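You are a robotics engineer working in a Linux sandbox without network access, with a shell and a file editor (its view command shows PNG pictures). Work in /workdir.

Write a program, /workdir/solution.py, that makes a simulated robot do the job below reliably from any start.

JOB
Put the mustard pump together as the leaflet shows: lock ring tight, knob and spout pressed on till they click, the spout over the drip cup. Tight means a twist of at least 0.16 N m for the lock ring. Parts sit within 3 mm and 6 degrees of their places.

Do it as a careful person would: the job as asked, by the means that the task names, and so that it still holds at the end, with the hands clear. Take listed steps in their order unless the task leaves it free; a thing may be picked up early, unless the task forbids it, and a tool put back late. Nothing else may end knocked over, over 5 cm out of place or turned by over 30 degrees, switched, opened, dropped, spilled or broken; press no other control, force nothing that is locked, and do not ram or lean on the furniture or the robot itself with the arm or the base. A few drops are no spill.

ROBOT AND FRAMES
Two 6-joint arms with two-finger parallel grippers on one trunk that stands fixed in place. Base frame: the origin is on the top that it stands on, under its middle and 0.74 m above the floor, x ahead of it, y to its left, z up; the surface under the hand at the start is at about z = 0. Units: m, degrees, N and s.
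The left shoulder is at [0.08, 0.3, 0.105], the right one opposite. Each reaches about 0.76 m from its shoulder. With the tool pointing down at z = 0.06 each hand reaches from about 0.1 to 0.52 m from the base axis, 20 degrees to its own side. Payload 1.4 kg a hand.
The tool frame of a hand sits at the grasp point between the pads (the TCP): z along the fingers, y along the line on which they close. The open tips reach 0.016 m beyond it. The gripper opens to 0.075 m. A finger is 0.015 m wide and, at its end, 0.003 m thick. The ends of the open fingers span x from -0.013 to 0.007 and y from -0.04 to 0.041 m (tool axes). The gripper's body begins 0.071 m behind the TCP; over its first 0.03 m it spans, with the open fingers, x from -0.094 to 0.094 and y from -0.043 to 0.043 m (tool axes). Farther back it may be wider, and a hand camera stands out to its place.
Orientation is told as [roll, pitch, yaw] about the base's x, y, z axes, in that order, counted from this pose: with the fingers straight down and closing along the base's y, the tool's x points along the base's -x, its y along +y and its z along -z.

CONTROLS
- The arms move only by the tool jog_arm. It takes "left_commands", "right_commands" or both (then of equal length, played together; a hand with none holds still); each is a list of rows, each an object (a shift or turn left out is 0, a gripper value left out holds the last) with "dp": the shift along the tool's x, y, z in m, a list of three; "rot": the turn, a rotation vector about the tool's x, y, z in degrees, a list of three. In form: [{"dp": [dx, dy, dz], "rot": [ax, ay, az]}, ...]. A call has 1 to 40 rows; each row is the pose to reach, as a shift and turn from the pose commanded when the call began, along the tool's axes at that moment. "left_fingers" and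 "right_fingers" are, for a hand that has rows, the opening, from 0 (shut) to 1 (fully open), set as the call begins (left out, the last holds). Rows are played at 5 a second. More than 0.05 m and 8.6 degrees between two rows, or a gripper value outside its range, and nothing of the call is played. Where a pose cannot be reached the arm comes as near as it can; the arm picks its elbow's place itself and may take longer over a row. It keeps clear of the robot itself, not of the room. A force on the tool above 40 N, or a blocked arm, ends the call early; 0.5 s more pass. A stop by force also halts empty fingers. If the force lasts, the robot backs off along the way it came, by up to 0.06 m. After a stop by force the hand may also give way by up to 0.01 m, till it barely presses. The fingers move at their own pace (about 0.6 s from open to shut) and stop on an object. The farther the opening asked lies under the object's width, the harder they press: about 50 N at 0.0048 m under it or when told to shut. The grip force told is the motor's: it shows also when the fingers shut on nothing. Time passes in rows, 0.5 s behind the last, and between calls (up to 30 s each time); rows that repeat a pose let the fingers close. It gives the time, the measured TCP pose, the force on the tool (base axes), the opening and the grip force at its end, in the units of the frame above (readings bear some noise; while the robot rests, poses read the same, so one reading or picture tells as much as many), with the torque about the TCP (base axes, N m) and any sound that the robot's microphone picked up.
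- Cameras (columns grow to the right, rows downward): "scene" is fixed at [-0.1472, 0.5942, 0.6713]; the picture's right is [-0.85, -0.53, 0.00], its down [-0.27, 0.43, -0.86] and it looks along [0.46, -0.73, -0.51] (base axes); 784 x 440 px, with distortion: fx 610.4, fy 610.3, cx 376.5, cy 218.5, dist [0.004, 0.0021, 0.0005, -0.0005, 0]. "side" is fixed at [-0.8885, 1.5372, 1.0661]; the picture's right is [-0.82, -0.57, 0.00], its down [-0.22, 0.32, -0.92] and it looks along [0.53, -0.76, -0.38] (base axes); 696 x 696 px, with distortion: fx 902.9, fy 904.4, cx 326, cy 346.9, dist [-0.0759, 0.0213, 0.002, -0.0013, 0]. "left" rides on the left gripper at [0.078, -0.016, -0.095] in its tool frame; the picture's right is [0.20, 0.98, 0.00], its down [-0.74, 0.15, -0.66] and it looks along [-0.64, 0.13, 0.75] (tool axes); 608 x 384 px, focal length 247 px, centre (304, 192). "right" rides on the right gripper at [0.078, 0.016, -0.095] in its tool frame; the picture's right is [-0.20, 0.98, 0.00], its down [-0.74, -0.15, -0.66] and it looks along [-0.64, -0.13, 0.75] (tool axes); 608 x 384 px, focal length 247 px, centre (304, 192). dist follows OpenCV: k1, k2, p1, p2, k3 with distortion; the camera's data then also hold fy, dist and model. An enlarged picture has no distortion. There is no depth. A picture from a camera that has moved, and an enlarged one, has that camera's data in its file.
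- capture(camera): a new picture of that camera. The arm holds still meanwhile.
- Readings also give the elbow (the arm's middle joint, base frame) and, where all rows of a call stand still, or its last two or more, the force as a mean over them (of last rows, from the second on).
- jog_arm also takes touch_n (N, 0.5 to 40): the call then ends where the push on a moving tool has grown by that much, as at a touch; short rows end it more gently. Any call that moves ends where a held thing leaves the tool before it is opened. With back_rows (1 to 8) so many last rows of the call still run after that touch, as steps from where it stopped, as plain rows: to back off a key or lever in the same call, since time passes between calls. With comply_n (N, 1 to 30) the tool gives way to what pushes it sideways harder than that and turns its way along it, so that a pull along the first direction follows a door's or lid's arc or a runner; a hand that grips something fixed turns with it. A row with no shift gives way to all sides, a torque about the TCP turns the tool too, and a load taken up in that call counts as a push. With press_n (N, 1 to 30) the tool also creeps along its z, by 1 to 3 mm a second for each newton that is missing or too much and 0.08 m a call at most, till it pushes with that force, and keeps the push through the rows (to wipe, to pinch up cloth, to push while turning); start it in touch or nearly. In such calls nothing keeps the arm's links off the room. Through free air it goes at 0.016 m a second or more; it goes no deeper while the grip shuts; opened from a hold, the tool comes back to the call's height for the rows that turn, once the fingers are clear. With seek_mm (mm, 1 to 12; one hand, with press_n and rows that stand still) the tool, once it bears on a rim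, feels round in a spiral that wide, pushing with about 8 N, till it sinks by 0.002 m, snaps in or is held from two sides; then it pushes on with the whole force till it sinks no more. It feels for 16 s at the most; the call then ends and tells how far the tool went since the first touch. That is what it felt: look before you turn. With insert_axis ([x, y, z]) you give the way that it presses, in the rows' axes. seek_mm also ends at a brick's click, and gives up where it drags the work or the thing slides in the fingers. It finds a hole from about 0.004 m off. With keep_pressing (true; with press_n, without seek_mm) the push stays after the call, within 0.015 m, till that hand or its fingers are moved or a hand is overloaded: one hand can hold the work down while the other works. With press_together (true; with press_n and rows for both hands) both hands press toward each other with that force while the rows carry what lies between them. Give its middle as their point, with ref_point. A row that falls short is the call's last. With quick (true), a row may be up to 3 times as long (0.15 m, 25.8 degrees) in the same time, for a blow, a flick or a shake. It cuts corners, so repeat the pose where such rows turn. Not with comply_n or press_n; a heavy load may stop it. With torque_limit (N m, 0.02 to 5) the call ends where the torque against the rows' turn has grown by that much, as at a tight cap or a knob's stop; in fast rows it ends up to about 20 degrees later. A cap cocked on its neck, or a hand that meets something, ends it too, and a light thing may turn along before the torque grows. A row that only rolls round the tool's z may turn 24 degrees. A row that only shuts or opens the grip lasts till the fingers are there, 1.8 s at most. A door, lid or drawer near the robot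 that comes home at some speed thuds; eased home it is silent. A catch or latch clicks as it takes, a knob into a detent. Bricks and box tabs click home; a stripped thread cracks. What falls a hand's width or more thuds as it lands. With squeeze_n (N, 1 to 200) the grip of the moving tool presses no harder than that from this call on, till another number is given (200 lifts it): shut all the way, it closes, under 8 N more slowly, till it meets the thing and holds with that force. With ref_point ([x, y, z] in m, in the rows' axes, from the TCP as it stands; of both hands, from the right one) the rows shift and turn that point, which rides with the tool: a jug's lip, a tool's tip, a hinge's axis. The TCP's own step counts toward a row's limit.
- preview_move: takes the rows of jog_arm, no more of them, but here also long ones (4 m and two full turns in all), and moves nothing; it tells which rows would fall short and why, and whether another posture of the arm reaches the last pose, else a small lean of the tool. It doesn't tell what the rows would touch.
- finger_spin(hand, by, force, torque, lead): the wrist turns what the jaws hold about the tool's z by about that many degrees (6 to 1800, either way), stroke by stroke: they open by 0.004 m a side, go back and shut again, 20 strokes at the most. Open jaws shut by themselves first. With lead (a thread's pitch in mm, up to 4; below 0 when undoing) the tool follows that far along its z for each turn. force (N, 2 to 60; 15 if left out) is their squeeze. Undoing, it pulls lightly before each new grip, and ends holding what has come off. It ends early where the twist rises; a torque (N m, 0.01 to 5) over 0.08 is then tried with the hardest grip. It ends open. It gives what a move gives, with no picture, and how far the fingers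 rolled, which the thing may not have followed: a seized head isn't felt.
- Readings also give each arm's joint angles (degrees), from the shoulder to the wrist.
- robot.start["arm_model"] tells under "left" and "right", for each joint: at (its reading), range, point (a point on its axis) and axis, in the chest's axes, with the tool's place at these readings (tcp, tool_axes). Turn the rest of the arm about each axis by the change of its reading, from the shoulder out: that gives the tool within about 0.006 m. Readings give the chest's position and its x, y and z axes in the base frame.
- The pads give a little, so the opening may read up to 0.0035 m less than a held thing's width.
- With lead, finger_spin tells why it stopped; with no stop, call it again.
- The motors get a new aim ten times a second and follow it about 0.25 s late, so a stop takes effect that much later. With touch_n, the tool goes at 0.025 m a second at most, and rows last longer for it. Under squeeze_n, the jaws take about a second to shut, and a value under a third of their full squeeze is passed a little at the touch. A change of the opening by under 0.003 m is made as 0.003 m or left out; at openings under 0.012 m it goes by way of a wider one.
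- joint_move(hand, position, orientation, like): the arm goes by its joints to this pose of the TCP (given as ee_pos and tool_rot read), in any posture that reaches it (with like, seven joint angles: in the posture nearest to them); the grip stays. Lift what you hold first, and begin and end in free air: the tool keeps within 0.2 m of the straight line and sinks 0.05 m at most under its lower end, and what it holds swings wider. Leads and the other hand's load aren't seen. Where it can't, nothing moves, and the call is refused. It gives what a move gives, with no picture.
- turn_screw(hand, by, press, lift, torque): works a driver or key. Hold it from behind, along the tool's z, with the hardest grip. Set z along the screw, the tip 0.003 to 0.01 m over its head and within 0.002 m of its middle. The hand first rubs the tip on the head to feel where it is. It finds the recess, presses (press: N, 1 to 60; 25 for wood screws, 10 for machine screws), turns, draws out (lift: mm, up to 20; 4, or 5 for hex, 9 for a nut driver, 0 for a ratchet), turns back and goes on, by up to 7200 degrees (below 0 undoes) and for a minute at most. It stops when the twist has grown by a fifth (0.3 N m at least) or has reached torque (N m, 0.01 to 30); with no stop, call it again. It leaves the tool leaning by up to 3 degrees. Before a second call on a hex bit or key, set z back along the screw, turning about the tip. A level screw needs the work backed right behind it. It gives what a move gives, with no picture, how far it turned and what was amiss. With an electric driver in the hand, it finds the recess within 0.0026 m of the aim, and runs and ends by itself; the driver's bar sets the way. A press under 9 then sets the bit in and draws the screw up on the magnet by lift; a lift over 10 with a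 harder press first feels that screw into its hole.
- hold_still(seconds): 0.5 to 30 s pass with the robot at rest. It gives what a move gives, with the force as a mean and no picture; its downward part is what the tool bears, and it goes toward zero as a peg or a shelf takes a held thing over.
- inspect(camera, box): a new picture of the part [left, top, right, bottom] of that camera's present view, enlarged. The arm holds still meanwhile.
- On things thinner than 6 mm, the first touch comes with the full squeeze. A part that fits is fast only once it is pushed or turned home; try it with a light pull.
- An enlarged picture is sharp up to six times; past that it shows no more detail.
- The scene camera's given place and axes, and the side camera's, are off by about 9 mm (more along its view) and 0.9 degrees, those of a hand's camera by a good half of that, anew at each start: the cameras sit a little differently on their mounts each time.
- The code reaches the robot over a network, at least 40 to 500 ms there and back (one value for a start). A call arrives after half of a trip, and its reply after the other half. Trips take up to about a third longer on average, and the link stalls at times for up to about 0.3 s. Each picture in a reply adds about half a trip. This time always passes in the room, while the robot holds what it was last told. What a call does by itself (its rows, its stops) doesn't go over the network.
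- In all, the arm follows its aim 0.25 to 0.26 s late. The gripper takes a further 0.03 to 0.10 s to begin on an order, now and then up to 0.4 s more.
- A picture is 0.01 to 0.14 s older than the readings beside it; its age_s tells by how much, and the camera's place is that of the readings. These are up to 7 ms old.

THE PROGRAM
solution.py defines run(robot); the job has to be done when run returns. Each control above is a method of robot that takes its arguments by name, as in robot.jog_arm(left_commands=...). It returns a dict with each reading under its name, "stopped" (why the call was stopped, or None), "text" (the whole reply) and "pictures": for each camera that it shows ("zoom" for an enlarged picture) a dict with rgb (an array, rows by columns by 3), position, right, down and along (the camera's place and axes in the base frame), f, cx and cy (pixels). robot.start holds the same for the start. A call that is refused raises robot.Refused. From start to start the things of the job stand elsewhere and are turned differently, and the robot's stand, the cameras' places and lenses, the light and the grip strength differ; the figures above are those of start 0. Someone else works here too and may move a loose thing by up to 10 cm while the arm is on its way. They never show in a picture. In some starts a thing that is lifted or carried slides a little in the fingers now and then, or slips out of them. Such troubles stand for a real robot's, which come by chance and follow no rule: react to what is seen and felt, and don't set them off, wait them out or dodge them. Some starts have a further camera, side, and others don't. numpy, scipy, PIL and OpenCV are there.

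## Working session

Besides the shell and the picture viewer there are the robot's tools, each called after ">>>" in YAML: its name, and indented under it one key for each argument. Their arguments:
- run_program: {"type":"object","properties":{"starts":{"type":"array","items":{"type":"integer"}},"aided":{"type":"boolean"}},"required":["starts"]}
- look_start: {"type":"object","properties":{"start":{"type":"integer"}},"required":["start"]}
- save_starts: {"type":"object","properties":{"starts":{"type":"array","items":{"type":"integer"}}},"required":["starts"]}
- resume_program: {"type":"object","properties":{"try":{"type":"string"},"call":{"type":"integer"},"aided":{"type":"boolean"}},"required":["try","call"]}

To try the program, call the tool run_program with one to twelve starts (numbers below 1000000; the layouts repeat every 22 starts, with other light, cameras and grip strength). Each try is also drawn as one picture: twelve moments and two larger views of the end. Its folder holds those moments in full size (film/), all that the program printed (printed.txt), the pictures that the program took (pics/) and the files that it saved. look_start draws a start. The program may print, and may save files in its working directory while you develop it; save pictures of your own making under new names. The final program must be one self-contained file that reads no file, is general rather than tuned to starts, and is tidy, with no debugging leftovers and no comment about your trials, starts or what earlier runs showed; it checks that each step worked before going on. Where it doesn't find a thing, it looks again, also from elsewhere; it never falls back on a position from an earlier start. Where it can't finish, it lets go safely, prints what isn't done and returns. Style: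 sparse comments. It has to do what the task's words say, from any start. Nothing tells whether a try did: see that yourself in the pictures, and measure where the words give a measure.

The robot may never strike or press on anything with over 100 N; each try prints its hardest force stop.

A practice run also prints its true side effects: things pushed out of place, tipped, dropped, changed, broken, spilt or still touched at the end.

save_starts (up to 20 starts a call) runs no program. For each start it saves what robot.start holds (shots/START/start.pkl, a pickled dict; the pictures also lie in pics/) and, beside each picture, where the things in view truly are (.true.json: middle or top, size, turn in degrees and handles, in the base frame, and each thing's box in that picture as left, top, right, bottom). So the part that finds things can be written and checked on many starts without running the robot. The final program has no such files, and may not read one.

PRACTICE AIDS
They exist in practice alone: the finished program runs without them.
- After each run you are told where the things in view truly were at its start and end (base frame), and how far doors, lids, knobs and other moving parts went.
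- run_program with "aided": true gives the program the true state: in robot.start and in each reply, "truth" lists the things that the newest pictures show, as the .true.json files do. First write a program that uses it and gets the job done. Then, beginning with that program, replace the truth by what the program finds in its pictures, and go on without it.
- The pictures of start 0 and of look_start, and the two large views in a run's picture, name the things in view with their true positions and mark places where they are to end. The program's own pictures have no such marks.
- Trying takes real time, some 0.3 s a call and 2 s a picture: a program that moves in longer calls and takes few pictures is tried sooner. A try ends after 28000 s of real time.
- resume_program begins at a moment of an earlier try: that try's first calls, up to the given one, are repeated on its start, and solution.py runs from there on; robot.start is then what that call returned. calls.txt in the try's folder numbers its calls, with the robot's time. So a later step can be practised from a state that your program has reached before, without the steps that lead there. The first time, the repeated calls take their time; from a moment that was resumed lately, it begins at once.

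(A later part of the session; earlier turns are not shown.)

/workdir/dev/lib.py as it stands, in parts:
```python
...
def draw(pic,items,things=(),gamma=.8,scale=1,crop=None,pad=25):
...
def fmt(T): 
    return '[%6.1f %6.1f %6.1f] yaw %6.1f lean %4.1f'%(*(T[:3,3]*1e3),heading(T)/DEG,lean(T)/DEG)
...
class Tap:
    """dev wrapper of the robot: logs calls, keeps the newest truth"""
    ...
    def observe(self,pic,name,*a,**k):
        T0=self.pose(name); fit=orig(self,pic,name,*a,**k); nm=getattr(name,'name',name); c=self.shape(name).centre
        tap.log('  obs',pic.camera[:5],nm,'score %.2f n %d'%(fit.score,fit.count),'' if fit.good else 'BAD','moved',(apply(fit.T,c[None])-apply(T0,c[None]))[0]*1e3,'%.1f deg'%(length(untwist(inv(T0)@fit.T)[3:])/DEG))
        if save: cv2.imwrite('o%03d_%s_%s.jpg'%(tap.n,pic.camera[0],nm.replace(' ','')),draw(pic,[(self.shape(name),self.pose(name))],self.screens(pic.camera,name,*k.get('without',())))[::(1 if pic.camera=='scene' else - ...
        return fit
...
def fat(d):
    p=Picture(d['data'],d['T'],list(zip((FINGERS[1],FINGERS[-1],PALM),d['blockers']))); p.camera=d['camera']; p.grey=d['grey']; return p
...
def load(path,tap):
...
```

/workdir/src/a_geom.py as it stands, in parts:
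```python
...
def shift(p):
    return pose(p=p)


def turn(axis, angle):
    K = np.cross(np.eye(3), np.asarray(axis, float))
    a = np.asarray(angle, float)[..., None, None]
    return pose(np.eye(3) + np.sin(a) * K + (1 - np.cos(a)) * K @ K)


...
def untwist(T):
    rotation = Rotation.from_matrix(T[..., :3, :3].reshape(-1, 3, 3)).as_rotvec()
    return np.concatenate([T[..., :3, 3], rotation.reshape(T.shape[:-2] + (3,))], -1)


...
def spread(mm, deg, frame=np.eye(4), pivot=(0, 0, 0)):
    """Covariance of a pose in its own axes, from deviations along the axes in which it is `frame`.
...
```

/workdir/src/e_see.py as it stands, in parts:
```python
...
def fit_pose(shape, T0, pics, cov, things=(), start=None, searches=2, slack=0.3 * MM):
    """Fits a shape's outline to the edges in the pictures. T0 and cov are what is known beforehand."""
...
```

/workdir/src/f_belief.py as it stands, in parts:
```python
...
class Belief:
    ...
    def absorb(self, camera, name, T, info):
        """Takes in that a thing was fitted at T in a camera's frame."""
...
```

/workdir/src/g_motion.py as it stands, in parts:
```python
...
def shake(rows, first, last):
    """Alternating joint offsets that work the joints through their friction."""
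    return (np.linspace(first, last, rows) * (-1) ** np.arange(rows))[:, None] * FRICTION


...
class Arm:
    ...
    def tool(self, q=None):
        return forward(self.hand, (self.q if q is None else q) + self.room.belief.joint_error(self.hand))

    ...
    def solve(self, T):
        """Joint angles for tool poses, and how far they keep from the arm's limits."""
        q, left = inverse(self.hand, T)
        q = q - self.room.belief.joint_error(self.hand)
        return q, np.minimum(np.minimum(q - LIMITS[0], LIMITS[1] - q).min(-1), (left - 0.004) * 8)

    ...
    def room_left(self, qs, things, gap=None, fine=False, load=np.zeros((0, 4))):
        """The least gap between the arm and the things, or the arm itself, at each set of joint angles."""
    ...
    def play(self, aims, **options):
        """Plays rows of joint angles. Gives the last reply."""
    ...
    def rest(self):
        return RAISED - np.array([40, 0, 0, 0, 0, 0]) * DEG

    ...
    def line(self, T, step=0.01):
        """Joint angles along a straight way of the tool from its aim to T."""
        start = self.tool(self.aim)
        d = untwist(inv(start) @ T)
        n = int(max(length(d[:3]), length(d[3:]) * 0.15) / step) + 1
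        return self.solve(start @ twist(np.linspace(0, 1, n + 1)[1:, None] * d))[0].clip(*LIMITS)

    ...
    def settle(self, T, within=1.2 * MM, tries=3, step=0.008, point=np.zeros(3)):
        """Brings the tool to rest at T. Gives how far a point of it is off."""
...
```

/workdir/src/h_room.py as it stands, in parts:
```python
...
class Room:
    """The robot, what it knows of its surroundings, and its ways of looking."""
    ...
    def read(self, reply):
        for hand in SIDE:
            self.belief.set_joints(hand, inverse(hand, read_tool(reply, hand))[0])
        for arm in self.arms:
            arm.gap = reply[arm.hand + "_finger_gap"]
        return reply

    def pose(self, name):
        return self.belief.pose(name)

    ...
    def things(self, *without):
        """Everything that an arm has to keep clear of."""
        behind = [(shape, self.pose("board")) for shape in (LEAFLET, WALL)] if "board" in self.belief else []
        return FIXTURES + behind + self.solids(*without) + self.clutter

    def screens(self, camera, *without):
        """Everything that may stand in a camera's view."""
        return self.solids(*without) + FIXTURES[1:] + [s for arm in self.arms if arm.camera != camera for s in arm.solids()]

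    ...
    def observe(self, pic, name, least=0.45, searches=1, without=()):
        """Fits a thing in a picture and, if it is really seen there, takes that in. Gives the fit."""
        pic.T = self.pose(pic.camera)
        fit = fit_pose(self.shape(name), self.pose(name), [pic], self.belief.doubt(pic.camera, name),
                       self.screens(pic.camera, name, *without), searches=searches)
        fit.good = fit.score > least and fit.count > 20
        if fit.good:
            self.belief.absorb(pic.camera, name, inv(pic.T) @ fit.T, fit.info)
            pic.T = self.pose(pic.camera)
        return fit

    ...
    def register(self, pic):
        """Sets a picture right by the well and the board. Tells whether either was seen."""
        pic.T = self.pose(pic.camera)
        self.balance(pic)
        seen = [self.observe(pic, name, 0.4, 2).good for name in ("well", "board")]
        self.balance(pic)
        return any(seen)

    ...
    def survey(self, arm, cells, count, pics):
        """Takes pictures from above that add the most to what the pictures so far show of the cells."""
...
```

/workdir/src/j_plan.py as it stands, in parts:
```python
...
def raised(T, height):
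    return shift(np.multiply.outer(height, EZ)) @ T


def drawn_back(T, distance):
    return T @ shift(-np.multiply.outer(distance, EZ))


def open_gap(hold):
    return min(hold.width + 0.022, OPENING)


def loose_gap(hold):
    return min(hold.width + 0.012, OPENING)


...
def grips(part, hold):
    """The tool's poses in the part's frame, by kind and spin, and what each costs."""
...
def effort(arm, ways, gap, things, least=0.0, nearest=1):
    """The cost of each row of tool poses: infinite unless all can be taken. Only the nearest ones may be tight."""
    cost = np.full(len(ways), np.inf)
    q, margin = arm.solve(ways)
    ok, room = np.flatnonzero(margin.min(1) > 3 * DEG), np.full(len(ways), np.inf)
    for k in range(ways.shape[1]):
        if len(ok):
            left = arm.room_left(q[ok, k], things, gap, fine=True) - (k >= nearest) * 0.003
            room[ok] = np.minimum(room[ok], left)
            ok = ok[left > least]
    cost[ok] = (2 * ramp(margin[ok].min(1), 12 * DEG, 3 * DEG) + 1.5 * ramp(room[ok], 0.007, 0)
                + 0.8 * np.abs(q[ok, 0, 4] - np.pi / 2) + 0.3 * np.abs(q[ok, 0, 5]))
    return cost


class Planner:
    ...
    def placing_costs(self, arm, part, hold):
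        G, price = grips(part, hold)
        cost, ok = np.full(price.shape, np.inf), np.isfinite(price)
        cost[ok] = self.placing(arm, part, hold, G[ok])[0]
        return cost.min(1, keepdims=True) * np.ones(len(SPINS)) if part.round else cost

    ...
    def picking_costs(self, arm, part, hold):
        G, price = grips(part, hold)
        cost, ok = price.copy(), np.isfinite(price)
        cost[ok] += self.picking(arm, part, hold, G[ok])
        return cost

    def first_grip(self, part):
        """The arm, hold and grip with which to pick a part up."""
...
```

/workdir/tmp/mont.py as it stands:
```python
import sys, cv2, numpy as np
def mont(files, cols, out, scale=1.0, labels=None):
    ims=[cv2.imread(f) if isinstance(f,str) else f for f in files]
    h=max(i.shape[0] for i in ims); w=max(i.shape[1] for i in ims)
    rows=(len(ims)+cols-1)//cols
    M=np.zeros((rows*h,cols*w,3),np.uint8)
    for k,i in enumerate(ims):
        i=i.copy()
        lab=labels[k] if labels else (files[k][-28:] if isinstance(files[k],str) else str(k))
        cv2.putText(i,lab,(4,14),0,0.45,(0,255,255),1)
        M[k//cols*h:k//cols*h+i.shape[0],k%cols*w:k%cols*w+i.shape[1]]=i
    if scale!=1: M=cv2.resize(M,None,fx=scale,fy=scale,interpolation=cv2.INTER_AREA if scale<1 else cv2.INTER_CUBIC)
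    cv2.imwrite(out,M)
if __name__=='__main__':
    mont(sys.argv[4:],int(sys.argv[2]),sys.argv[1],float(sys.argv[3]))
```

```bash
cd /workdir; cut -c1-130 runs/014_start8/log.txt | grep -v travel; cat > tmp/c.py <<'E'
exec(open('/workdir/dev/lib.py').read())
job=load('runs/014_start8/s_dripcup.pkl',None); room=job.room; pl=job.plan
print(fmt(room.pose('board')),fmt(room.pose('well')),fmt(room.pose(CUP)))
for arm in room.arms:
  for hold in CUP.holds:
    G,price=grips(CUP,hold); a=pl.picking_costs(arm,CUP,hold); b=pl.placing_costs(arm,CUP,hold)
    for k in range(len(G)):
        if np.isfinite(a[k].min()) or np.isfinite(b[k].min()): print(arm.hand,hold.frame[2,3],'tilt %.0f'%(np.arctan2(-G[k,0,0,2]*-1,-G[k,0,2,2])/DEG),'%.1f'%price[k,0],'pick %.1f n%d'%(a[k].min(),np.isfinite(a[k]).sum()),'place %.1f'%b[k].min())
E
python3 tmp/c.py | head -70
```

```text
#3 t8 c0   obs scene well score 0.59 n 449  moved [-11.31 -15.04   7.88] 1.1 deg
#3 t8 c0   obs scene board score 0.37 n 400 BAD moved [2.17 5.04 3.13] 0.6 deg
#6 t13 c1   obs left  well score 0.64 n 404  moved [ 7.27  0.04 -0.44] 1.4 deg
#6 t13 c1   obs left  board score 0.40 n 322 BAD moved [0.2  2.11 0.45] 1.1 deg
#8 t18 c1   obs left  well score 0.00 n 0 BAD moved [0. 0. 0.] 0.0 deg
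#8 t18 c1   obs left  board score 0.75 n 178  moved [-3.52 -0.5   4.77] 1.0 deg
#10 t22 c1   obs left  well score 0.73 n 354  moved [ 2.32 -0.72  2.45] 0.4 deg
#10 t22 c1   obs left  board score 0.29 n 332 BAD moved [-0.84  0.19  0.04] 0.3 deg
#12 t26 c1   obs left  well score 0.80 n 54  moved [-1.54 -1.38  0.29] 0.2 deg
#12 t26 c1   obs left  board score 0.72 n 239  moved [1.   0.65 0.03] 0.2 deg
#14 t30 c1   obs left  well score 0.65 n 437  moved [5.43 1.16 1.46] 0.4 deg
#14 t30 c1   obs left  board score 0.44 n 362  moved [-0.16 -0.26  0.01] 0.1 deg
#19 t41 c2   obs right well score 0.63 n 331  moved [ 3.02  8.6  -1.65] 4.0 deg
#19 t41 c2   obs right board score 0.24 n 217 BAD moved [ 0.2  -0.36  0.32] 0.4 deg
#21 t44 c2   obs right well score 0.71 n 296  moved [-0.24 -1.7  -1.55] 0.5 deg
#21 t44 c2   obs right board score 0.32 n 128 BAD moved [ 0.25 -1.14  1.22] 0.2 deg
#23 t47 c2   obs right well score 0.51 n 300  moved [-1.28 -0.3  -1.33] 0.1 deg
#23 t47 c2   obs right board score 0.16 n 399 BAD moved [ 0.17 -0.06  0.01] 0.1 deg
#25 t54 c2   obs right well score 0.80 n 104  moved [2.5  0.99 2.14] 0.4 deg
#25 t54 c2   obs right board score 0.38 n 167 BAD moved [ 0.46  0.32 -0.27] 0.3 deg
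#27 t61 c2   obs right well score 0.74 n 229  moved [-0.73  1.14  0.43] 0.2 deg
#27 t61 c3   obs right board score 0.33 n 128 BAD moved [ 0.43 -1.16  1.32] 0.2 deg
#29 t66 c3 SAVED s_dripcup
#29 t66 c3 ===== drip cup
#29 t66 c3 FAILED no grip for the drip cup
[ 379.1 -202.6   -0.0] yaw    0.7 lean  0.0 [ 379.5 -204.7   12.0] yaw    1.8 lean  0.0 [ 504.1 -250.6   12.1] yaw  140.0 lean  0.0
left 0.024 tilt 60 0.0 pick inf n0 place 2.5
left 0.024 tilt 52 0.0 pick inf n0 place 2.2
left 0.024 tilt 45 0.0 pick inf n0 place 2.2
left 0.024 tilt -30 0.0 pick inf n0 place 3.5
left 0.024 tilt -38 0.0 pick inf n0 place 3.7
left 0.024 tilt 60 0.4 pick inf n0 place 2.1
left 0.024 tilt 52 0.4 pick inf n0 place 1.8
left 0.024 tilt 45 0.4 pick inf n0 place 1.8
left 0.024 tilt 38 0.4 pick inf n0 place 3.6
left 0.024 tilt -30 0.4 pick inf n0 place 3.3
left 0.024 tilt -38 0.4 pick inf n0 place 3.5
right 0.024 tilt 60 0.0 pick inf n0 place 3.2
right 0.024 tilt 52 0.0 pick inf n0 place 2.3
right 0.024 tilt 45 0.0 pick inf n0 place 2.1
right 0.024 tilt 38 0.0 pick inf n0 place 1.7
right 0.024 tilt 30 0.0 pick inf n0 place 1.7
right 0.024 tilt 7 0.0 pick 1.7 n2 place inf
right 0.024 tilt -7 0.0 pick inf n0 place 2.1
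right 0.024 tilt -15 0.0 pick inf n0 place 1.2
right 0.024 tilt -23 0.0 pick inf n0 place 1.5
right 0.024 tilt -30 0.0 pick inf n0 place 2.4
right 0.024 tilt -38 0.0 pick inf n0 place 2.1
right 0.024 tilt -45 0.0 pick inf n0 place 2.3
right 0.024 tilt -52 0.0 pick inf n0 place 2.5
right 0.024 tilt 60 0.4 pick inf n0 place 2.5
right 0.024 tilt 52 0.4 pick inf n0 place 2.0
right 0.024 tilt 45 0.4 pick inf n0 place 1.7
right 0.024 tilt 38 0.4 pick inf n0 place 1.4
right 0.024 tilt 30 0.4 pick inf n0 place 1.3
right 0.024 tilt 7 0.4 pick 2.0 n2 place inf
right 0.024 tilt -7 0.4 pick inf n0 place 1.7
right 0.024 tilt -15 0.4 pick inf n0 place 1.1
right 0.024 tilt -23 0.4 pick inf n0 place 1.4
right 0.024 tilt -30 0.4 pick inf n0 place 1.7
right 0.024 tilt -38 0.4 pick inf n0 place 2.0
right 0.024 tilt -45 0.4 pick inf n0 place 2.2
right 0.024 tilt -52 0.4 pick inf n0 place 2.4
right 0.006 tilt 0 1.4 pick 5.0 n1 place inf
```

```bash
cd /workdir; cat > tmp/c.py <<'E'
exec(open('/workdir/dev/lib.py').read())
job=load('runs/014_start8/s_dripcup.pkl',None); room=job.room; pl=job.plan
arm=room.arms[1]; hold=CUP.holds[0]; G,price=grips(CUP,hold)
names=['table','mast','b1','b2','leaf','wall','board','well']+[p.name for p in PARTS if p is not CUP]
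for k in range(len(G)//2,len(G)):
    tilt=np.arctan2(G[k,0,0,2],-G[k,0,2,2])/DEG
    if not -25<tilt<40: continue
    tools=room.pose(CUP)@G[k]; ways=np.stack([tools, drawn_back(tools, APPROACH / 2), drawn_back(tools, APPROACH), raised(tools, 0.035)], 1)
    q,m=arm.solve(ways); ok=np.flatnonzero(m.min(1)>3*DEG)
    R=np.array([arm.room_left(q[ok].reshape(-1,6),[t],open_gap(hold),True).reshape(-1,4).min(1) for t in room.things(CUP)]) if len(ok) else None
    if R is not None:
        j=R.min(0).argmax(); print('tilt %.0f'%tilt,len(ok),q[ok[j],0]/DEG,[(names[i],round(R[i,j]*1e3,1)) for i in np.argsort(R[:,j])[:3]])
pics,B,W,truth=pickle.load(open('runs/013_start8/survey.pkl','rb')); pics=[fat(d) for d in pics]
pics2,B2,W2,truth=pickle.load(open('runs/014_start8/survey.pkl','rb')); pics2=[fat(d) for d in pics2]
mont([draw(pics2[k],[(BOARD,B2),(WELL,W2)],[(WELL,W2)],scale=1.5) for k in (3,8)],1,'tmp/m.jpg')
E
python3 tmp/c.py
```

```text
tilt 38 16 [ -2.83  36.72  78.28  61.46  53.38 -78.44] [('well', np.float64(-3.1)), ('board', np.float64(15.6)), ('plunger', np.float64(16.9))]
tilt 30 17 [  0.1   37.12  75.77  63.22  61.04 -75.8 ] [('well', np.float64(-3.7)), ('board', np.float64(16.0)), ('plunger', np.float64(16.1))]
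tilt 23 17 [  3.    40.91  68.22  71.48  68.08 -84.16] [('well', np.float64(-1.9)), ('plunger', np.float64(2.2)), ('board', np.float64(16.5))]
tilt 15 18 [  6.38  36.29  75.83  55.85  84.54 -20.28] [('well', np.float64(-1.7)), ('board', np.float64(17.2)), ('table', np.float64(29.1))]
tilt 7 18 [  7.94  44.26  62.36  68.77  86.56 -29.22] [('well', np.float64(3.5)), ('board', np.float64(17.9)), ('table', np.float64(29.9))]
tilt 0 6 [ 1.08 41.24 68.35 72.16 90.56 93.69] [('well', np.float64(-1.5)), ('board', np.float64(18.8)), ('table', np.float64(30.8))]
tilt -7 7 [ -1.78  38.18  75.07  67.45  83.13 100.9 ] [('well', np.float64(-1.9)), ('plunger', np.float64(18.0)), ('board', np.float64(18.1))]
tilt -15 7 [-4.63 42.55 70.04 70.46 75.61 87.81] [('well', np.float64(1.3)), ('plunger', np.float64(7.8)), ('board', np.float64(17.4))]
tilt -23 7 [-7.2  44.18 70.18 70.46 68.26 84.8 ] [('plunger', np.float64(-1.8)), ('well', np.float64(6.7)), ('board', np.float64(16.9))]
```

View /workdir/tmp/m.jpg

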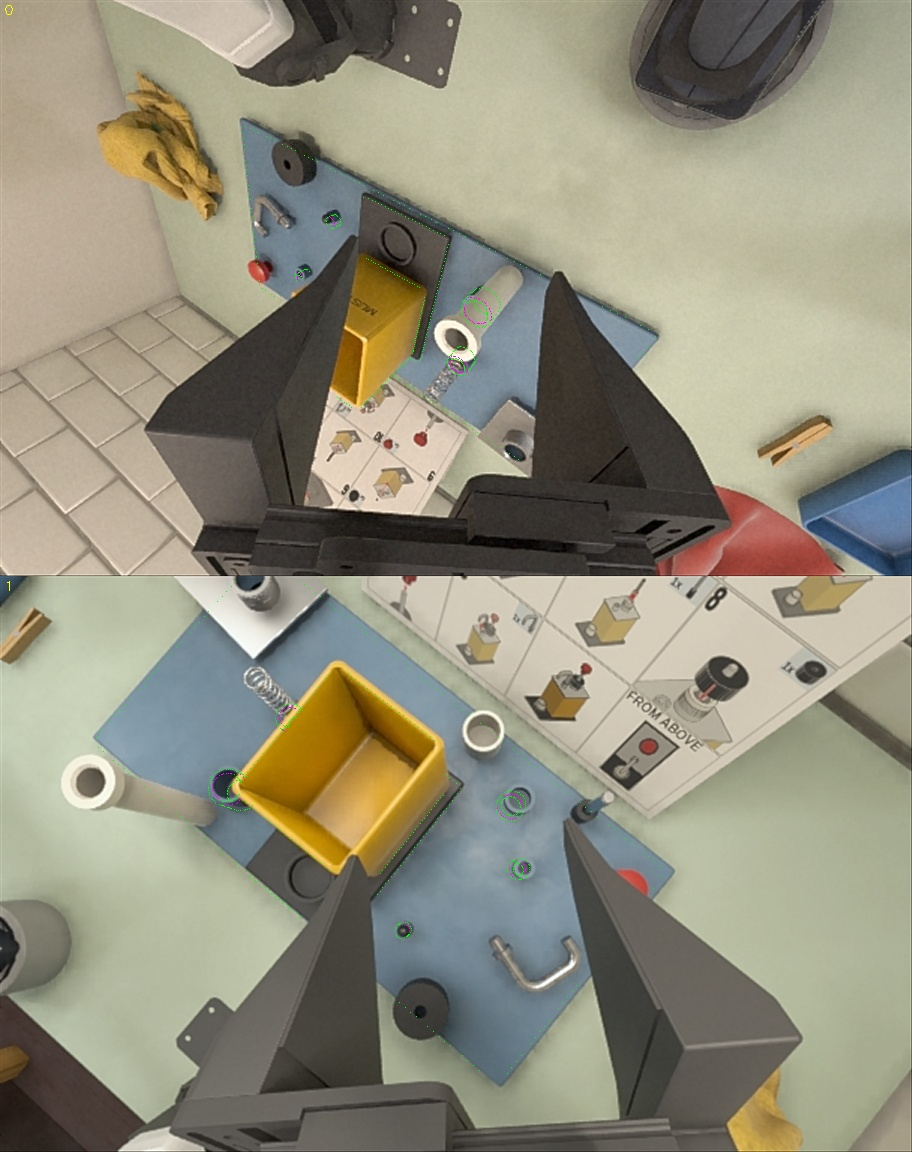

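```bash
cd /workdir; cat > tmp/d.py <<'E'
exec(open('/workdir/dev/lib.py').read())
for run in ('013','014'):
  pics,B,W,truth=pickle.load(open('runs/%s_start8/survey.pkl'%run,'rb')); pics=[fat(d) for d in pics]
  for p in pics:
    c=spread(4,1.0)
    fb=fit_pose(BOARD,B,[p],c,[(WELL,W)]); W1=fb.T@inv(B)@W
    fw=fit_pose(WELL,W1,[p],spread((3,3,.1),(.03,.03,1.5)),[])
    fw2=fit_pose(WELL,W1,[p],spread(4,1.5),[])
    d=untwist(inv(fb.T)@fw2.T@shift([0,0,-.012]))
    print(p.camera[:5],'board %.2f %d'%(fb.score,fb.count),'well %.2f %d'%(fw.score,fw.count),fmt(inv(fb.T)@fw.T),'| free %.2f'%fw2.score,d[:3]*1e3,d[3:]/DEG)
E
python3 tmp/d.py
```

```text
scene board 0.40 426 well 0.58 449 [  -2.2   -1.5   12.0] yaw    0.7 lean  0.0 | free 0.61 [-3.74 -1.5   0.05] [0.11 0.66 0.1 ]
left  board 0.53 315 well 0.70 405 [   0.6   -1.4   12.0] yaw    1.0 lean  0.0 | free 0.68 [ 1.35 -2.23 -3.37] [-0.22  0.18  1.09]
left  board 0.36 331 well 0.74 369 [   0.5   -1.9   12.0] yaw    0.9 lean  0.0 | free 0.75 [ 0.6  -2.31 -1.3 ] [0.01 0.45 0.82]
left  board 0.73 210 well 0.00 0 [   0.2   -1.2   12.0] yaw    1.0 lean  0.0 | free 0.00 [ 0.2  -1.18  0.02] [-0.    0.    1.03]
left  board 0.55 288 well 0.34 335 [  -0.2   -0.9   12.0] yaw    0.6 lean  0.0 | free 0.35 [ 0.04 -1.34  0.04] [ 0.61 -0.3   0.94]
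left  board 0.68 299 well 0.80 256 [  -0.3   -1.6   12.0] yaw    0.9 lean  0.0 | free 0.79 [-0.39 -1.55 -0.13] [0.16 0.19 0.89]
right board 0.61 213 well 0.65 341 [  -0.4   -1.0   12.0] yaw    1.2 lean  0.0 | free 0.69 [-0.19 -0.9  -0.34] [-0.13 -0.3   1.05]
right board 0.75 128 well 0.71 292 [  -0.7   -1.0   12.0] yaw    1.3 lean  0.0 | free 0.73 [-0.79 -0.84 -0.94] [-0.41  0.24  1.34]
right board 0.54 378 well 0.62 304 [  -0.5   -0.4   12.0] yaw    1.0 lean  0.0 | free 0.62 [-0.27 -0.99  1.11] [-0.15 -0.02  0.96]
right board 0.58 150 well 0.80 101 [  -0.8   -0.7   12.0] yaw    0.9 lean  0.0 | free 0.97 [ 0.91  0.96 -3.34] [-1.53  0.42  1.23]
right board 0.29 258 well 0.76 106 [   1.0   -2.2   12.0] yaw    0.9 lean  0.0 | free 0.80 [ 0.79 -2.33 -0.81] [0.13 0.44 0.92]
scene board 0.40 425 well 0.57 448 [  -2.6   -1.9   12.0] yaw    0.5 lean  0.0 | free 0.59 [-3.91 -2.01 -0.41] [0.05 0.53 0.13]
left  board 0.47 323 well 0.66 405 [   0.3   -1.8   12.0] yaw    0.9 lean  0.0 | free 0.69 [ 0.75 -2.74 -2.8 ] [-0.45  0.19  1.  ]
left  board 0.76 178 well 0.00 0 [   0.4   -2.1   12.0] yaw    1.1 lean  0.0 | free 0.00 [ 0.35 -2.11 -0.01] [-0.    0.    1.08]
left  board 0.35 332 well 0.76 355 [   0.5   -1.8   12.0] yaw    0.9 lean  0.0 | free 0.77 [ 0.09 -2.04 -0.57] [-0.08  0.47  0.76]
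left  board 0.72 239 well 0.80 54 [  -0.3   -2.1   12.0] yaw    1.0 lean  0.0 | free 0.80 [-0.17 -2.31 -0.23] [-0.02 -0.05  1.03]
left  board 0.53 380 well 0.61 437 [   0.2   -1.9   12.0] yaw    0.8 lean  0.0 | free 0.69 [ 0.65 -2.02 -2.13] [-0.28  0.65  0.91]
right board 0.61 213 well 0.59 346 [  -1.6   -0.9   12.0] yaw    1.4 lean  0.0 | free 0.69 [-0.55 -1.02  0.08] [-0.19 -0.74  1.05]
right board 0.75 128 well 0.73 297 [  -0.7   -0.3   12.0] yaw    1.5 lean  0.0 | free 0.73 [-0.79 -0.64  0.07] [-0.34  0.09  1.49]
right board 0.48 397 well 0.56 304 [  -1.0    0.3   12.0] yaw    1.3 lean  0.0 | free 0.63 [-0.68 -0.78  1.86] [-0.28 -0.39  0.98]
right board 0.56 160 well 0.78 101 [  -1.6   -1.7   12.0] yaw    0.6 lean  0.0 | free 0.97 [ 0.27  0.26 -4.04] [-1.85  0.57  1.08]
right board 0.77 127 well 0.76 229 [  -0.6   -0.4   12.0] yaw    1.4 lean  0.0 | free 0.76 [-0.69 -0.63 -0.41] [-0.45  0.11  1.43]
```

```bash
cd /workdir; python3 - <<'E'
s=open('src/h_room.py').read()
s=s.replace('''self.screens(pic.camera, name, *without), searches=searches)''','''self.screens(pic.camera, name, *without), searches=searches, slack=(0.3 + 0.5 * (name == "board")) * MM)''')
s=s.replace('''self.belief.absorb(pic.camera, name, inv(pic.T) @ fit.T, fit.info)''','''self.belief.absorb(pic.camera, name, inv(pic.T) @ fit.T, 0.25 * fit.info)''')
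s=s.replace('''seen = [self.observe(pic, name, 0.4, 2).good for name in ("well", "board")]''','''seen = [self.observe(pic, name, 0.35, 2).good for name in ("board", "well")]''')
open('src/h_room.py','w').write(s)
s=open('src/j_plan.py').read()
s=s.replace('hold.width + 0.022','hold.width + 0.016').replace('hold.width + 0.012','hold.width + 0.011')
s=s.replace('(k >= nearest) * 0.003','(k >= nearest) * 0.0015')
open('src/j_plan.py','w').write(s)
E
sed -i "s/^run=.*//" tmp/d.py; cat > tmp/c.py <<'E'
exec(open('/workdir/dev/lib.py').read())
job=load('runs/014_start8/s_dripcup.pkl',None); room=job.room; pl=job.plan
print(pl.first_grip(CUP)[0])
E
python3 tmp/c.py
```

```text
4.081143271055381
```

>>> run_program:
  starts: [8]
  aided: true

```text
start 8: the program ran to its end; ended at 88 s after 41 calls; force stops 0; side effects: pump cup is still touched; picture: runs/015_start8/film.png
truly, at the start (base frame, m): drip cup middle [0.5, -0.253, 0.028], turned 50.0 degrees; pump lid middle [0.474, 0.06, 0.029], turned 174.0 degrees; pump barrel middle [0.244, -0.065, 0.076], turned -144.0 degrees; valve ball middle [0.29, -0.32, 0.03], turned 90.0 degrees; pump spring middle [0.39, -0.08, 0.057], turned -90.0 degrees; pump plunger middle [0.506, -0.386, 0.052], turned 144.0 degrees; lock ring middle [0.24, -0.385, 0.024], turned 164.0 degrees; pump knob middle [0.467, -0.467, 0.028], turned -142.0 degrees; pump spout middle [0.361, -0.442, 0.021], turned -105.0 degrees; red napkin middle [0.481, 0.276, 0.018], its own corners [[0.499, 0.269, 0.008], [0.533, 0.195, 0.01], [0.459, 0.161, 0.001], [0.379, 0.378, 0.001]], 33% lying open; blue peg tin middle [0.27, 0.34, 0.015], turned -90.0 degrees; clothes peg middle [0.26, 0.245, 0.006], turned -90.0 degrees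; mustard well middle [0.34, -0.207, 0.077], turned -89.0 degrees; blue drying board middle [0.375, -0.205, 0.019], turned -90.0 degrees; green fry carton middle [0.37, 0.54, 0.012], turned -90.0 degrees; yellow t-shirt middle [0.341, -0.682, 0.032], its own corners (two of the hem, then the upper outer ends) [[0.345, -0.761, 0.001], [0.337, -0.689, 0.001], [0.439, -0.633, 0.001], [0.264, -0.737, 0.001]], the middle of its top edge [0.363, -0.598, 0.005], 21% lying open
truly, at the end (base frame, m): drip cup middle [0.497, -0.253, 0.058], turned 51.0 degrees; pump lid middle [0.474, 0.06, 0.029], turned 174.0 degrees; pump barrel middle [0.244, -0.065, 0.076], turned -144.0 degrees; valve ball middle [0.29, -0.32, 0.03], turned 90.0 degrees; pump spring middle [0.39, -0.08, 0.057], turned -90.0 degrees; pump plunger middle [0.506, -0.386, 0.052], turned 144.0 degrees; lock ring middle [0.24, -0.385, 0.024], turned 164.0 degrees; pump knob middle [0.467, -0.467, 0.028], turned -142.0 degrees; pump spout middle [0.361, -0.442, 0.021], turned -105.0 degrees; pump leaflet middle [0.649, -0.239, 0.133], turned -90.0 degrees; mustard well middle [0.34, -0.207, 0.077], turned -89.0 degrees; blue drying board middle [0.375, -0.205, 0.019], turned -90.0 degrees; red fry carton middle [0.21, 0.54, 0.012], turned -90.0 degrees; green fry carton middle [0.37, 0.54, 0.012], turned -90.0 degrees; blue peg tin middle [0.27, 0.34, 0.015], turned -90.0 degrees; pizza box lid flap middle [0.285, 0.625, 0.002], turned to 0.0 degrees (shut 90.0, open 0.0)
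truly, parts that move: pizza box lid flap turns from 90 (shut) to 0 (open) degrees: 0 at the start, 0 to 0 on the way, 0 at the end
FAILED no free way for the right arm
```

```bash
cd /workdir; cut -c1-130 runs/015_start8/log.txt | grep -v travel | awk '/=====/{f=1} f||/board|well/' | sed 's/  */ /g' | cut -d' ' -f1,4- | tail -48; python3 tmp/mont.py tmp/m.jpg 3 0.7 runs/015_start8/o*dripcup.jpg
```

```text
#3 obs scene board score 0.55 n 456 moved [-8.02 0.6 23.27] 1.0 deg
#3 obs scene well score 0.62 n 450 moved [ 0.34 -0.92 1.22] 0.7 deg
#6 obs left board score 0.53 n 330 moved [ 0.03 -12.42 3.24] 2.1 deg
#6 obs left well score 0.71 n 402 moved [ 1.28 -0.59 0.27] 0.6 deg
#8 obs left board score 0.82 n 180 moved [-5.92 0.41 -5.01] 0.5 deg
#8 obs left well score 0.00 n 0 BAD moved [0. 0. 0.] 0.0 deg
#10 obs left board score 0.37 n 329 moved [-0.25 -3.02 2.93] 0.5 deg
#10 obs left well score 0.73 n 353 moved [ 0.91 -0.63 0.38] 0.1 deg
#12 obs left board score 0.76 n 240 moved [ 0.18 1.1 -2. ] 0.3 deg
#12 obs left well score 0.76 n 45 moved [-0.11 -0.27 0.2 ] 0.2 deg
#14 obs left board score 0.63 n 411 moved [ 2.15 -1.41 1.73] 0.4 deg
#14 obs left well score 0.66 n 377 moved [ 0.25 0.18 -0.11] 0.1 deg
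#19 obs right board score 0.64 n 208 moved [2.9 3.7 3.55] 3.0 deg
#19 obs right well score 0.69 n 339 moved [-0.07 0.42 -0.04] 0.1 deg
#21 obs right board score 0.79 n 126 moved [ 1.68 -3.82 -1.39] 0.5 deg
#21 obs right well score 0.70 n 301 moved [-0.58 0.21 -0.36] 0.2 deg
#23 obs right board score 0.56 n 382 moved [0.12 0.69 0.13] 0.2 deg
#23 obs right well score 0.63 n 292 moved [-0.14 0.27 0.38] 0.1 deg
#25 obs right board score 0.62 n 161 moved [1.59 0.02 0.68] 0.2 deg
#25 obs right well score 0.79 n 98 moved [-0.69 0.63 -0.16] 0.2 deg
#27 obs right board score 0.23 n 257 BAD moved [-1.84 -0.99 -1.72] 0.3 deg
#27 obs right well score 0.70 n 107 moved [ 0.33 -4.06 -0.69] 0.3 deg
#29 ===== drip cup
#31 obs right board score 0.60 n 87 moved [0.59 0.69 0.22] 0.1 deg
#31 obs right well score 0.58 n 117 moved [-1.23 1.22 1.85] 0.4 deg
#32 obs right drip cup score 0.77 n 185 moved [0.35 0.71 0.38] 0.4 deg
#33 obs scene drip cup score 0.75 n 192 moved [0.12 1.46 0.97] 0.4 deg
#34 settle r [ 0.24 -1.11 4.21]
#35 obs right drip cup score 0.74 n 186 moved [-0.23 0.02 0.17] 0.3 deg
#37 settle r [-0.92 0.68 0.19]
#38 obs right drip cup score 0.66 n 186 moved [ 0.11 -0.19 0.12] 0.1 deg
#39 grip r 41.3 16.3
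#40 glide r z 89.4 [ -1.32 -0.15 -12.28] F [0.5, -0.5, -1.7]
#41 obs right drip cup score 0.69 n 152 moved [ 0.04 0.22 -1.64] 0.1 deg
#41 FAILED no free way for the right arm
```

View /workdir/tmp/m.jpg

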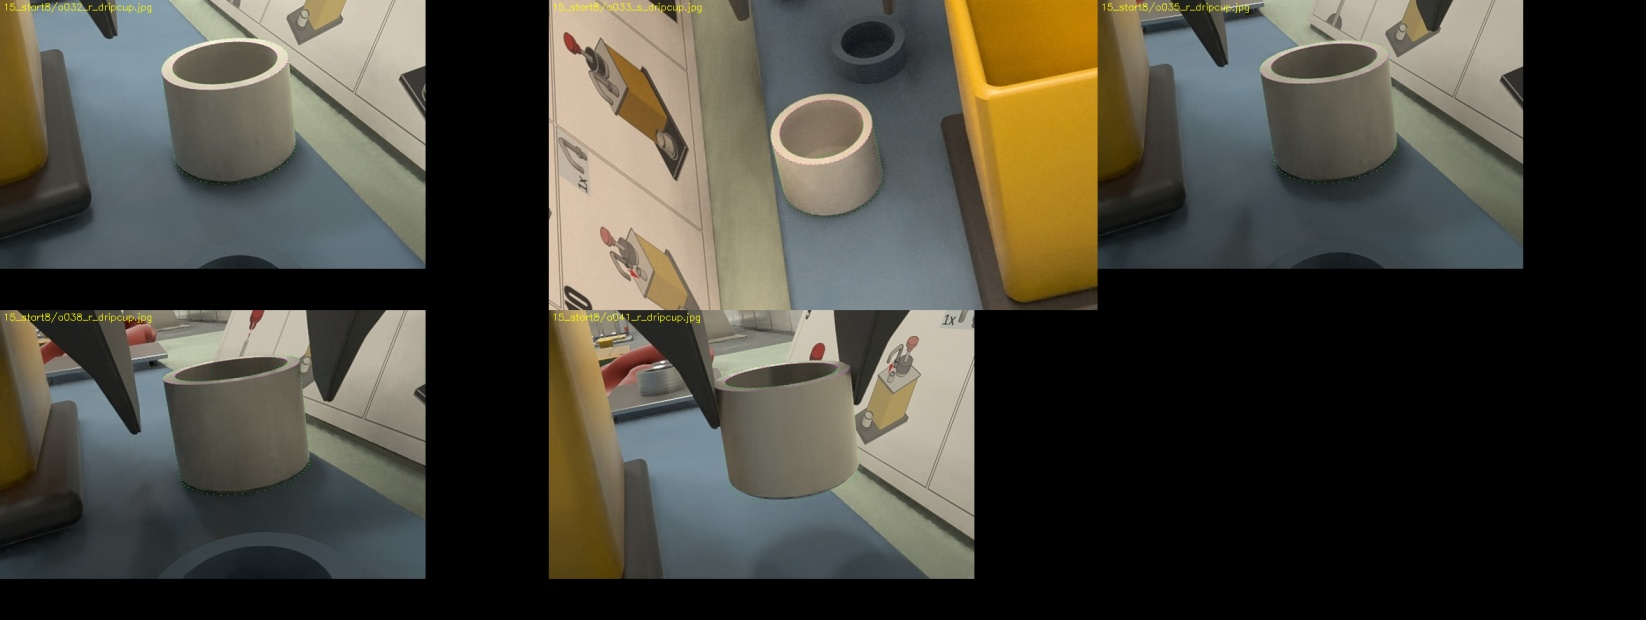

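```bash
cd /workdir; cp solution.py tmp/sol_main.py; cat > solution.py <<'E'
exec(open('/workdir/dev/lib.py').read())
def run(robot):
    tap=Tap(robot); room=Room(tap); rng=np.random.default_rng(0); out=[]
    for arm in room.arms:
        up = arm.solve(shift([0, 0, 0.07]) @ arm.tool())[0].clip(LIMITS[0], LIMITS[1] - 3 * DEG)
        arm.play(arm.rows([up, np.r_[up[0], RAISED[1:]], arm.rest()]), fingers=OPENING)
    arm=room.arms[1]; D=np.abs(FRICTION)
    T0=shift([.37,-.25,.25])@turn(EY,-35*DEG)@DOWN
    arm.play(arm.rows([arm.solve(T0)[0]]))
    for mode in range(5):
        arm.settle(T0,tries=3); T=T0
        for d in [(0,0,-16),(0,0,-16),(0,0,-6),(2,1,0),(0,0,-16),(0,0,30),(-2,-2,0),(0,0,-8),(0,0,-8),(3,0,0),(-3,1,-3),(0,0,43)]:
            T=shift(np.array(d)*MM)@T; qs=arm.line(T,.002 if abs(d[2])<20 else .004); q1=qs[-1]
            qs=np.vstack([qs,q1,q1,q1]); n=len(qs); e=q1-arm.q; ff=D*np.tanh(e/(0.15*DEG))
            rows={0:qs+ff,1:qs+.75*ff+shake(n,1,1),2:qs+shake(n,2.2,2.0),3:qs+.5*ff+shake(n,1.7,1.5),4:qs+ff}[mode]
            q0=arm.q; arm.play(np.vstack([rows,q1]))
            if mode==4:
                for k in range(2):
                    e=q1-arm.q; arm.play(np.vstack([[q1+D*np.tanh(e/(0.15*DEG))+.3*e]*3,q1]))
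            out.append((mode,d,q0,q1,arm.q,(arm.tool()-T)[:3,3]))
    pickle.dump(out,open('out.pkl','wb'))
E
```

```text
(no output)
```

>>> run_program:
  starts: [8]
  aided: true

```text
start 8: the program ran to its end; ended at 224 s after 98 calls; force stops 0; side effects: none; picture: runs/016_start8/film.png
truly, at the start (base frame, m): drip cup middle [0.5, -0.253, 0.028], turned 50.0 degrees; pump lid middle [0.474, 0.06, 0.029], turned 174.0 degrees; pump barrel middle [0.244, -0.065, 0.076], turned -144.0 degrees; valve ball middle [0.29, -0.32, 0.03], turned 90.0 degrees; pump spring middle [0.39, -0.08, 0.057], turned -90.0 degrees; pump plunger middle [0.506, -0.386, 0.052], turned 144.0 degrees; lock ring middle [0.24, -0.385, 0.024], turned 164.0 degrees; pump knob middle [0.467, -0.467, 0.028], turned -142.0 degrees; pump spout middle [0.361, -0.442, 0.021], turned -105.0 degrees; red napkin middle [0.481, 0.276, 0.018], its own corners [[0.499, 0.269, 0.008], [0.533, 0.195, 0.01], [0.459, 0.161, 0.001], [0.379, 0.378, 0.001]], 33% lying open; blue peg tin middle [0.27, 0.34, 0.015], turned -90.0 degrees; clothes peg middle [0.26, 0.245, 0.006], turned -90.0 degrees; mustard well middle [0.34, -0.207, 0.077], turned -89.0 degrees; blue drying board middle [0.375, -0.205, 0.019], turned -90.0 degrees; green fry carton middle [0.37, 0.54, 0.012], turned -90.0 degrees; yellow t-shirt middle [0.341, -0.682, 0.032], its own corners (two of the hem, then the upper outer ends) [[0.345, -0.761, 0.001], [0.337, -0.689, 0.001], [0.439, -0.633, 0.001], [0.264, -0.737, 0.001]], the middle of its top edge [0.363, -0.598, 0.005], 21% lying open
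truly, at the end (base frame, m): drip cup middle [0.5, -0.253, 0.028], turned 50.0 degrees; pump lid middle [0.474, 0.06, 0.029], turned 174.0 degrees; pump barrel middle [0.244, -0.065, 0.076], turned -144.0 degrees; valve ball middle [0.29, -0.32, 0.03], turned 90.0 degrees; pump spring middle [0.39, -0.08, 0.057], turned -90.0 degrees; pump plunger middle [0.506, -0.386, 0.052], turned 144.0 degrees; lock ring middle [0.24, -0.385, 0.024], turned 164.0 degrees; pump knob middle [0.467, -0.467, 0.028], turned -142.0 degrees; pump spout middle [0.361, -0.442, 0.021], turned -105.0 degrees; mustard well middle [0.34, -0.207, 0.077], turned -89.0 degrees; blue drying board middle [0.375, -0.205, 0.019], turned -90.0 degrees; pump leaflet middle [0.649, -0.239, 0.133], turned -90.0 degrees; red fry carton middle [0.21, 0.54, 0.012], turned -90.0 degrees; green fry carton middle [0.37, 0.54, 0.012], turned -90.0 degrees; blue peg tin middle [0.27, 0.34, 0.015], turned -90.0 degrees; pizza box lid flap middle [0.285, 0.625, 0.002], turned to 0.0 degrees (shut 90.0, open 0.0)
truly, parts that move: pizza box lid flap turns from 90 (shut) to 0 (open) degrees: 0 at the start, 0 to 0 on the way, 0 at the end
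```

```bash
cd /workdir; cat > tmp/e.py <<'E'
exec(open('/workdir/dev/lib.py').read())
out=pickle.load(open(sorted(glob.glob('runs/*/out.pkl'))[-1],'rb'))
np.set_printoptions(precision=1)
for m in sorted({o[0] for o in out}):
    O=[o for o in out if o[0]==m]; E=np.array([o[5] for o in O])*1e3
    print(m,'rms',np.sqrt((E**2).mean(0)),'x',E[:,0],'z',E[:,2])
np.set_printoptions(precision=2)
for o in out[:12]: print(o[1],(o[3]-o[2])/DEG,(o[4]-o[3])/DEG)
E
python3 tmp/e.py
```

```text
0 rms [0.9 0.6 1.8] x [-0.1 -0.1 -0.1 -1.5 -0.3 -2.2 -0.8 -0.2  0.1 -1.  -0.8 -0.6] z [-1.5 -1.8 -1.3 -1.9 -1.4 -2.6 -2.2 -1.4 -1.7 -1.8 -1.6 -1.9]
1 rms [0.6 0.5 1.2] x [ 0.5  1.   0.2 -0.1  0.5 -0.1  1.   0.2  0.8 -0.8  1.  -0.4] z [-0.2  1.2 -0.1  1.   1.6  1.2  2.1  1.1  1.5  0.6  1.   1.5]
2 rms [1.1 0.9 1.6] x [ 0.8  0.7 -0.7 -0.5  0.6  1.   1.9  0.8 -0.2 -1.8  1.3  1.3] z [-2.3 -2.4 -1.7 -1.7 -1.2 -1.1 -1.6 -0.2 -1.8 -1.2 -1.8 -0.3]
3 rms [1.  0.5 0.7] x [-1.  -0.9 -0.3 -2.1 -0.4 -0.5  0.4 -1.  -0.7 -1.6 -0.4 -0.3] z [ 0.9  0.5 -0.8 -0.7  0.1 -0.3 -0.4  0.7  1.2  0.2  0.1  1.4]
4 rms [0.5 0.6 0.5] x [-0.6  0.2  0.  -0.5 -0.2 -0.6 -1.1  0.5  0.2 -0.7 -0.3 -0.5] z [ 0.2  0.7  0.6 -1.3 -0.5  0.1 -0.2  0.2  0.2 -0.5 -0.2  0.4]
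(0, 0, -16) [ 0.13 -1.37  5.13 -3.63  0.25  0.12] [-0.1   0.13  0.13  0.05  0.03 -0.13]
(0, 0, -16) [ 0.1  -1.29  4.67 -3.69 -0.03  0.13] [-0.11  0.03  0.32 -0.15  0.   -0.07]
(0, 0, -6) [ 0.11 -0.41  1.41 -1.2  -0.    0.07] [-0.02  0.18  0.03  0.1   0.08 -0.06]
(2, 1, 0) [ 0.15  0.27 -0.4  -0.18 -0.01  0.17] [-0.14 -0.09  0.35  0.14 -0.03  0.1 ]
(0, 0, -16) [ 0.14 -0.77  4.08 -3.72  0.03 -0.1 ] [-0.11  0.4  -0.24  0.45 -0.    0.06]
(0, 0, 30) [ 0.11  1.38 -8.28  6.3   0.   -0.06] [-0.14 -0.4   0.82 -0.13 -0.07  0.  ]
(-2, -2, 0) [-0.21 -0.1  -0.41  0.19 -0.13 -0.29] [0.09 0.08 0.29 0.07 0.19 0.12]
(0, 0, -8) [-0.09 -0.63  2.07 -1.88 -0.19 -0.12] [ 0.24  0.3  -0.08  0.23  0.21  0.16]
(0, 0, -8) [-0.24 -0.79  2.37 -2.02 -0.21 -0.16] [ 0.16  0.33 -0.04  0.14  0.17  0.1 ]
(3, 0, 0) [-0.29  0.28 -0.45 -0.27 -0.24 -0.2 ] [0.26 0.21 0.04 0.29 0.21 0.19]
(-3, 1, -3) [ 0.09 -0.95  1.25 -0.82 -0.01  0.1 ] [ 0.    0.3  -0.11  0.42 -0.01 -0.1 ]
(0, 0, 43) [ -0.     2.93 -12.94   9.4    0.01   0.1 ] [ 0.04  0.1   0.22  0.1   0.04 -0.09]
```

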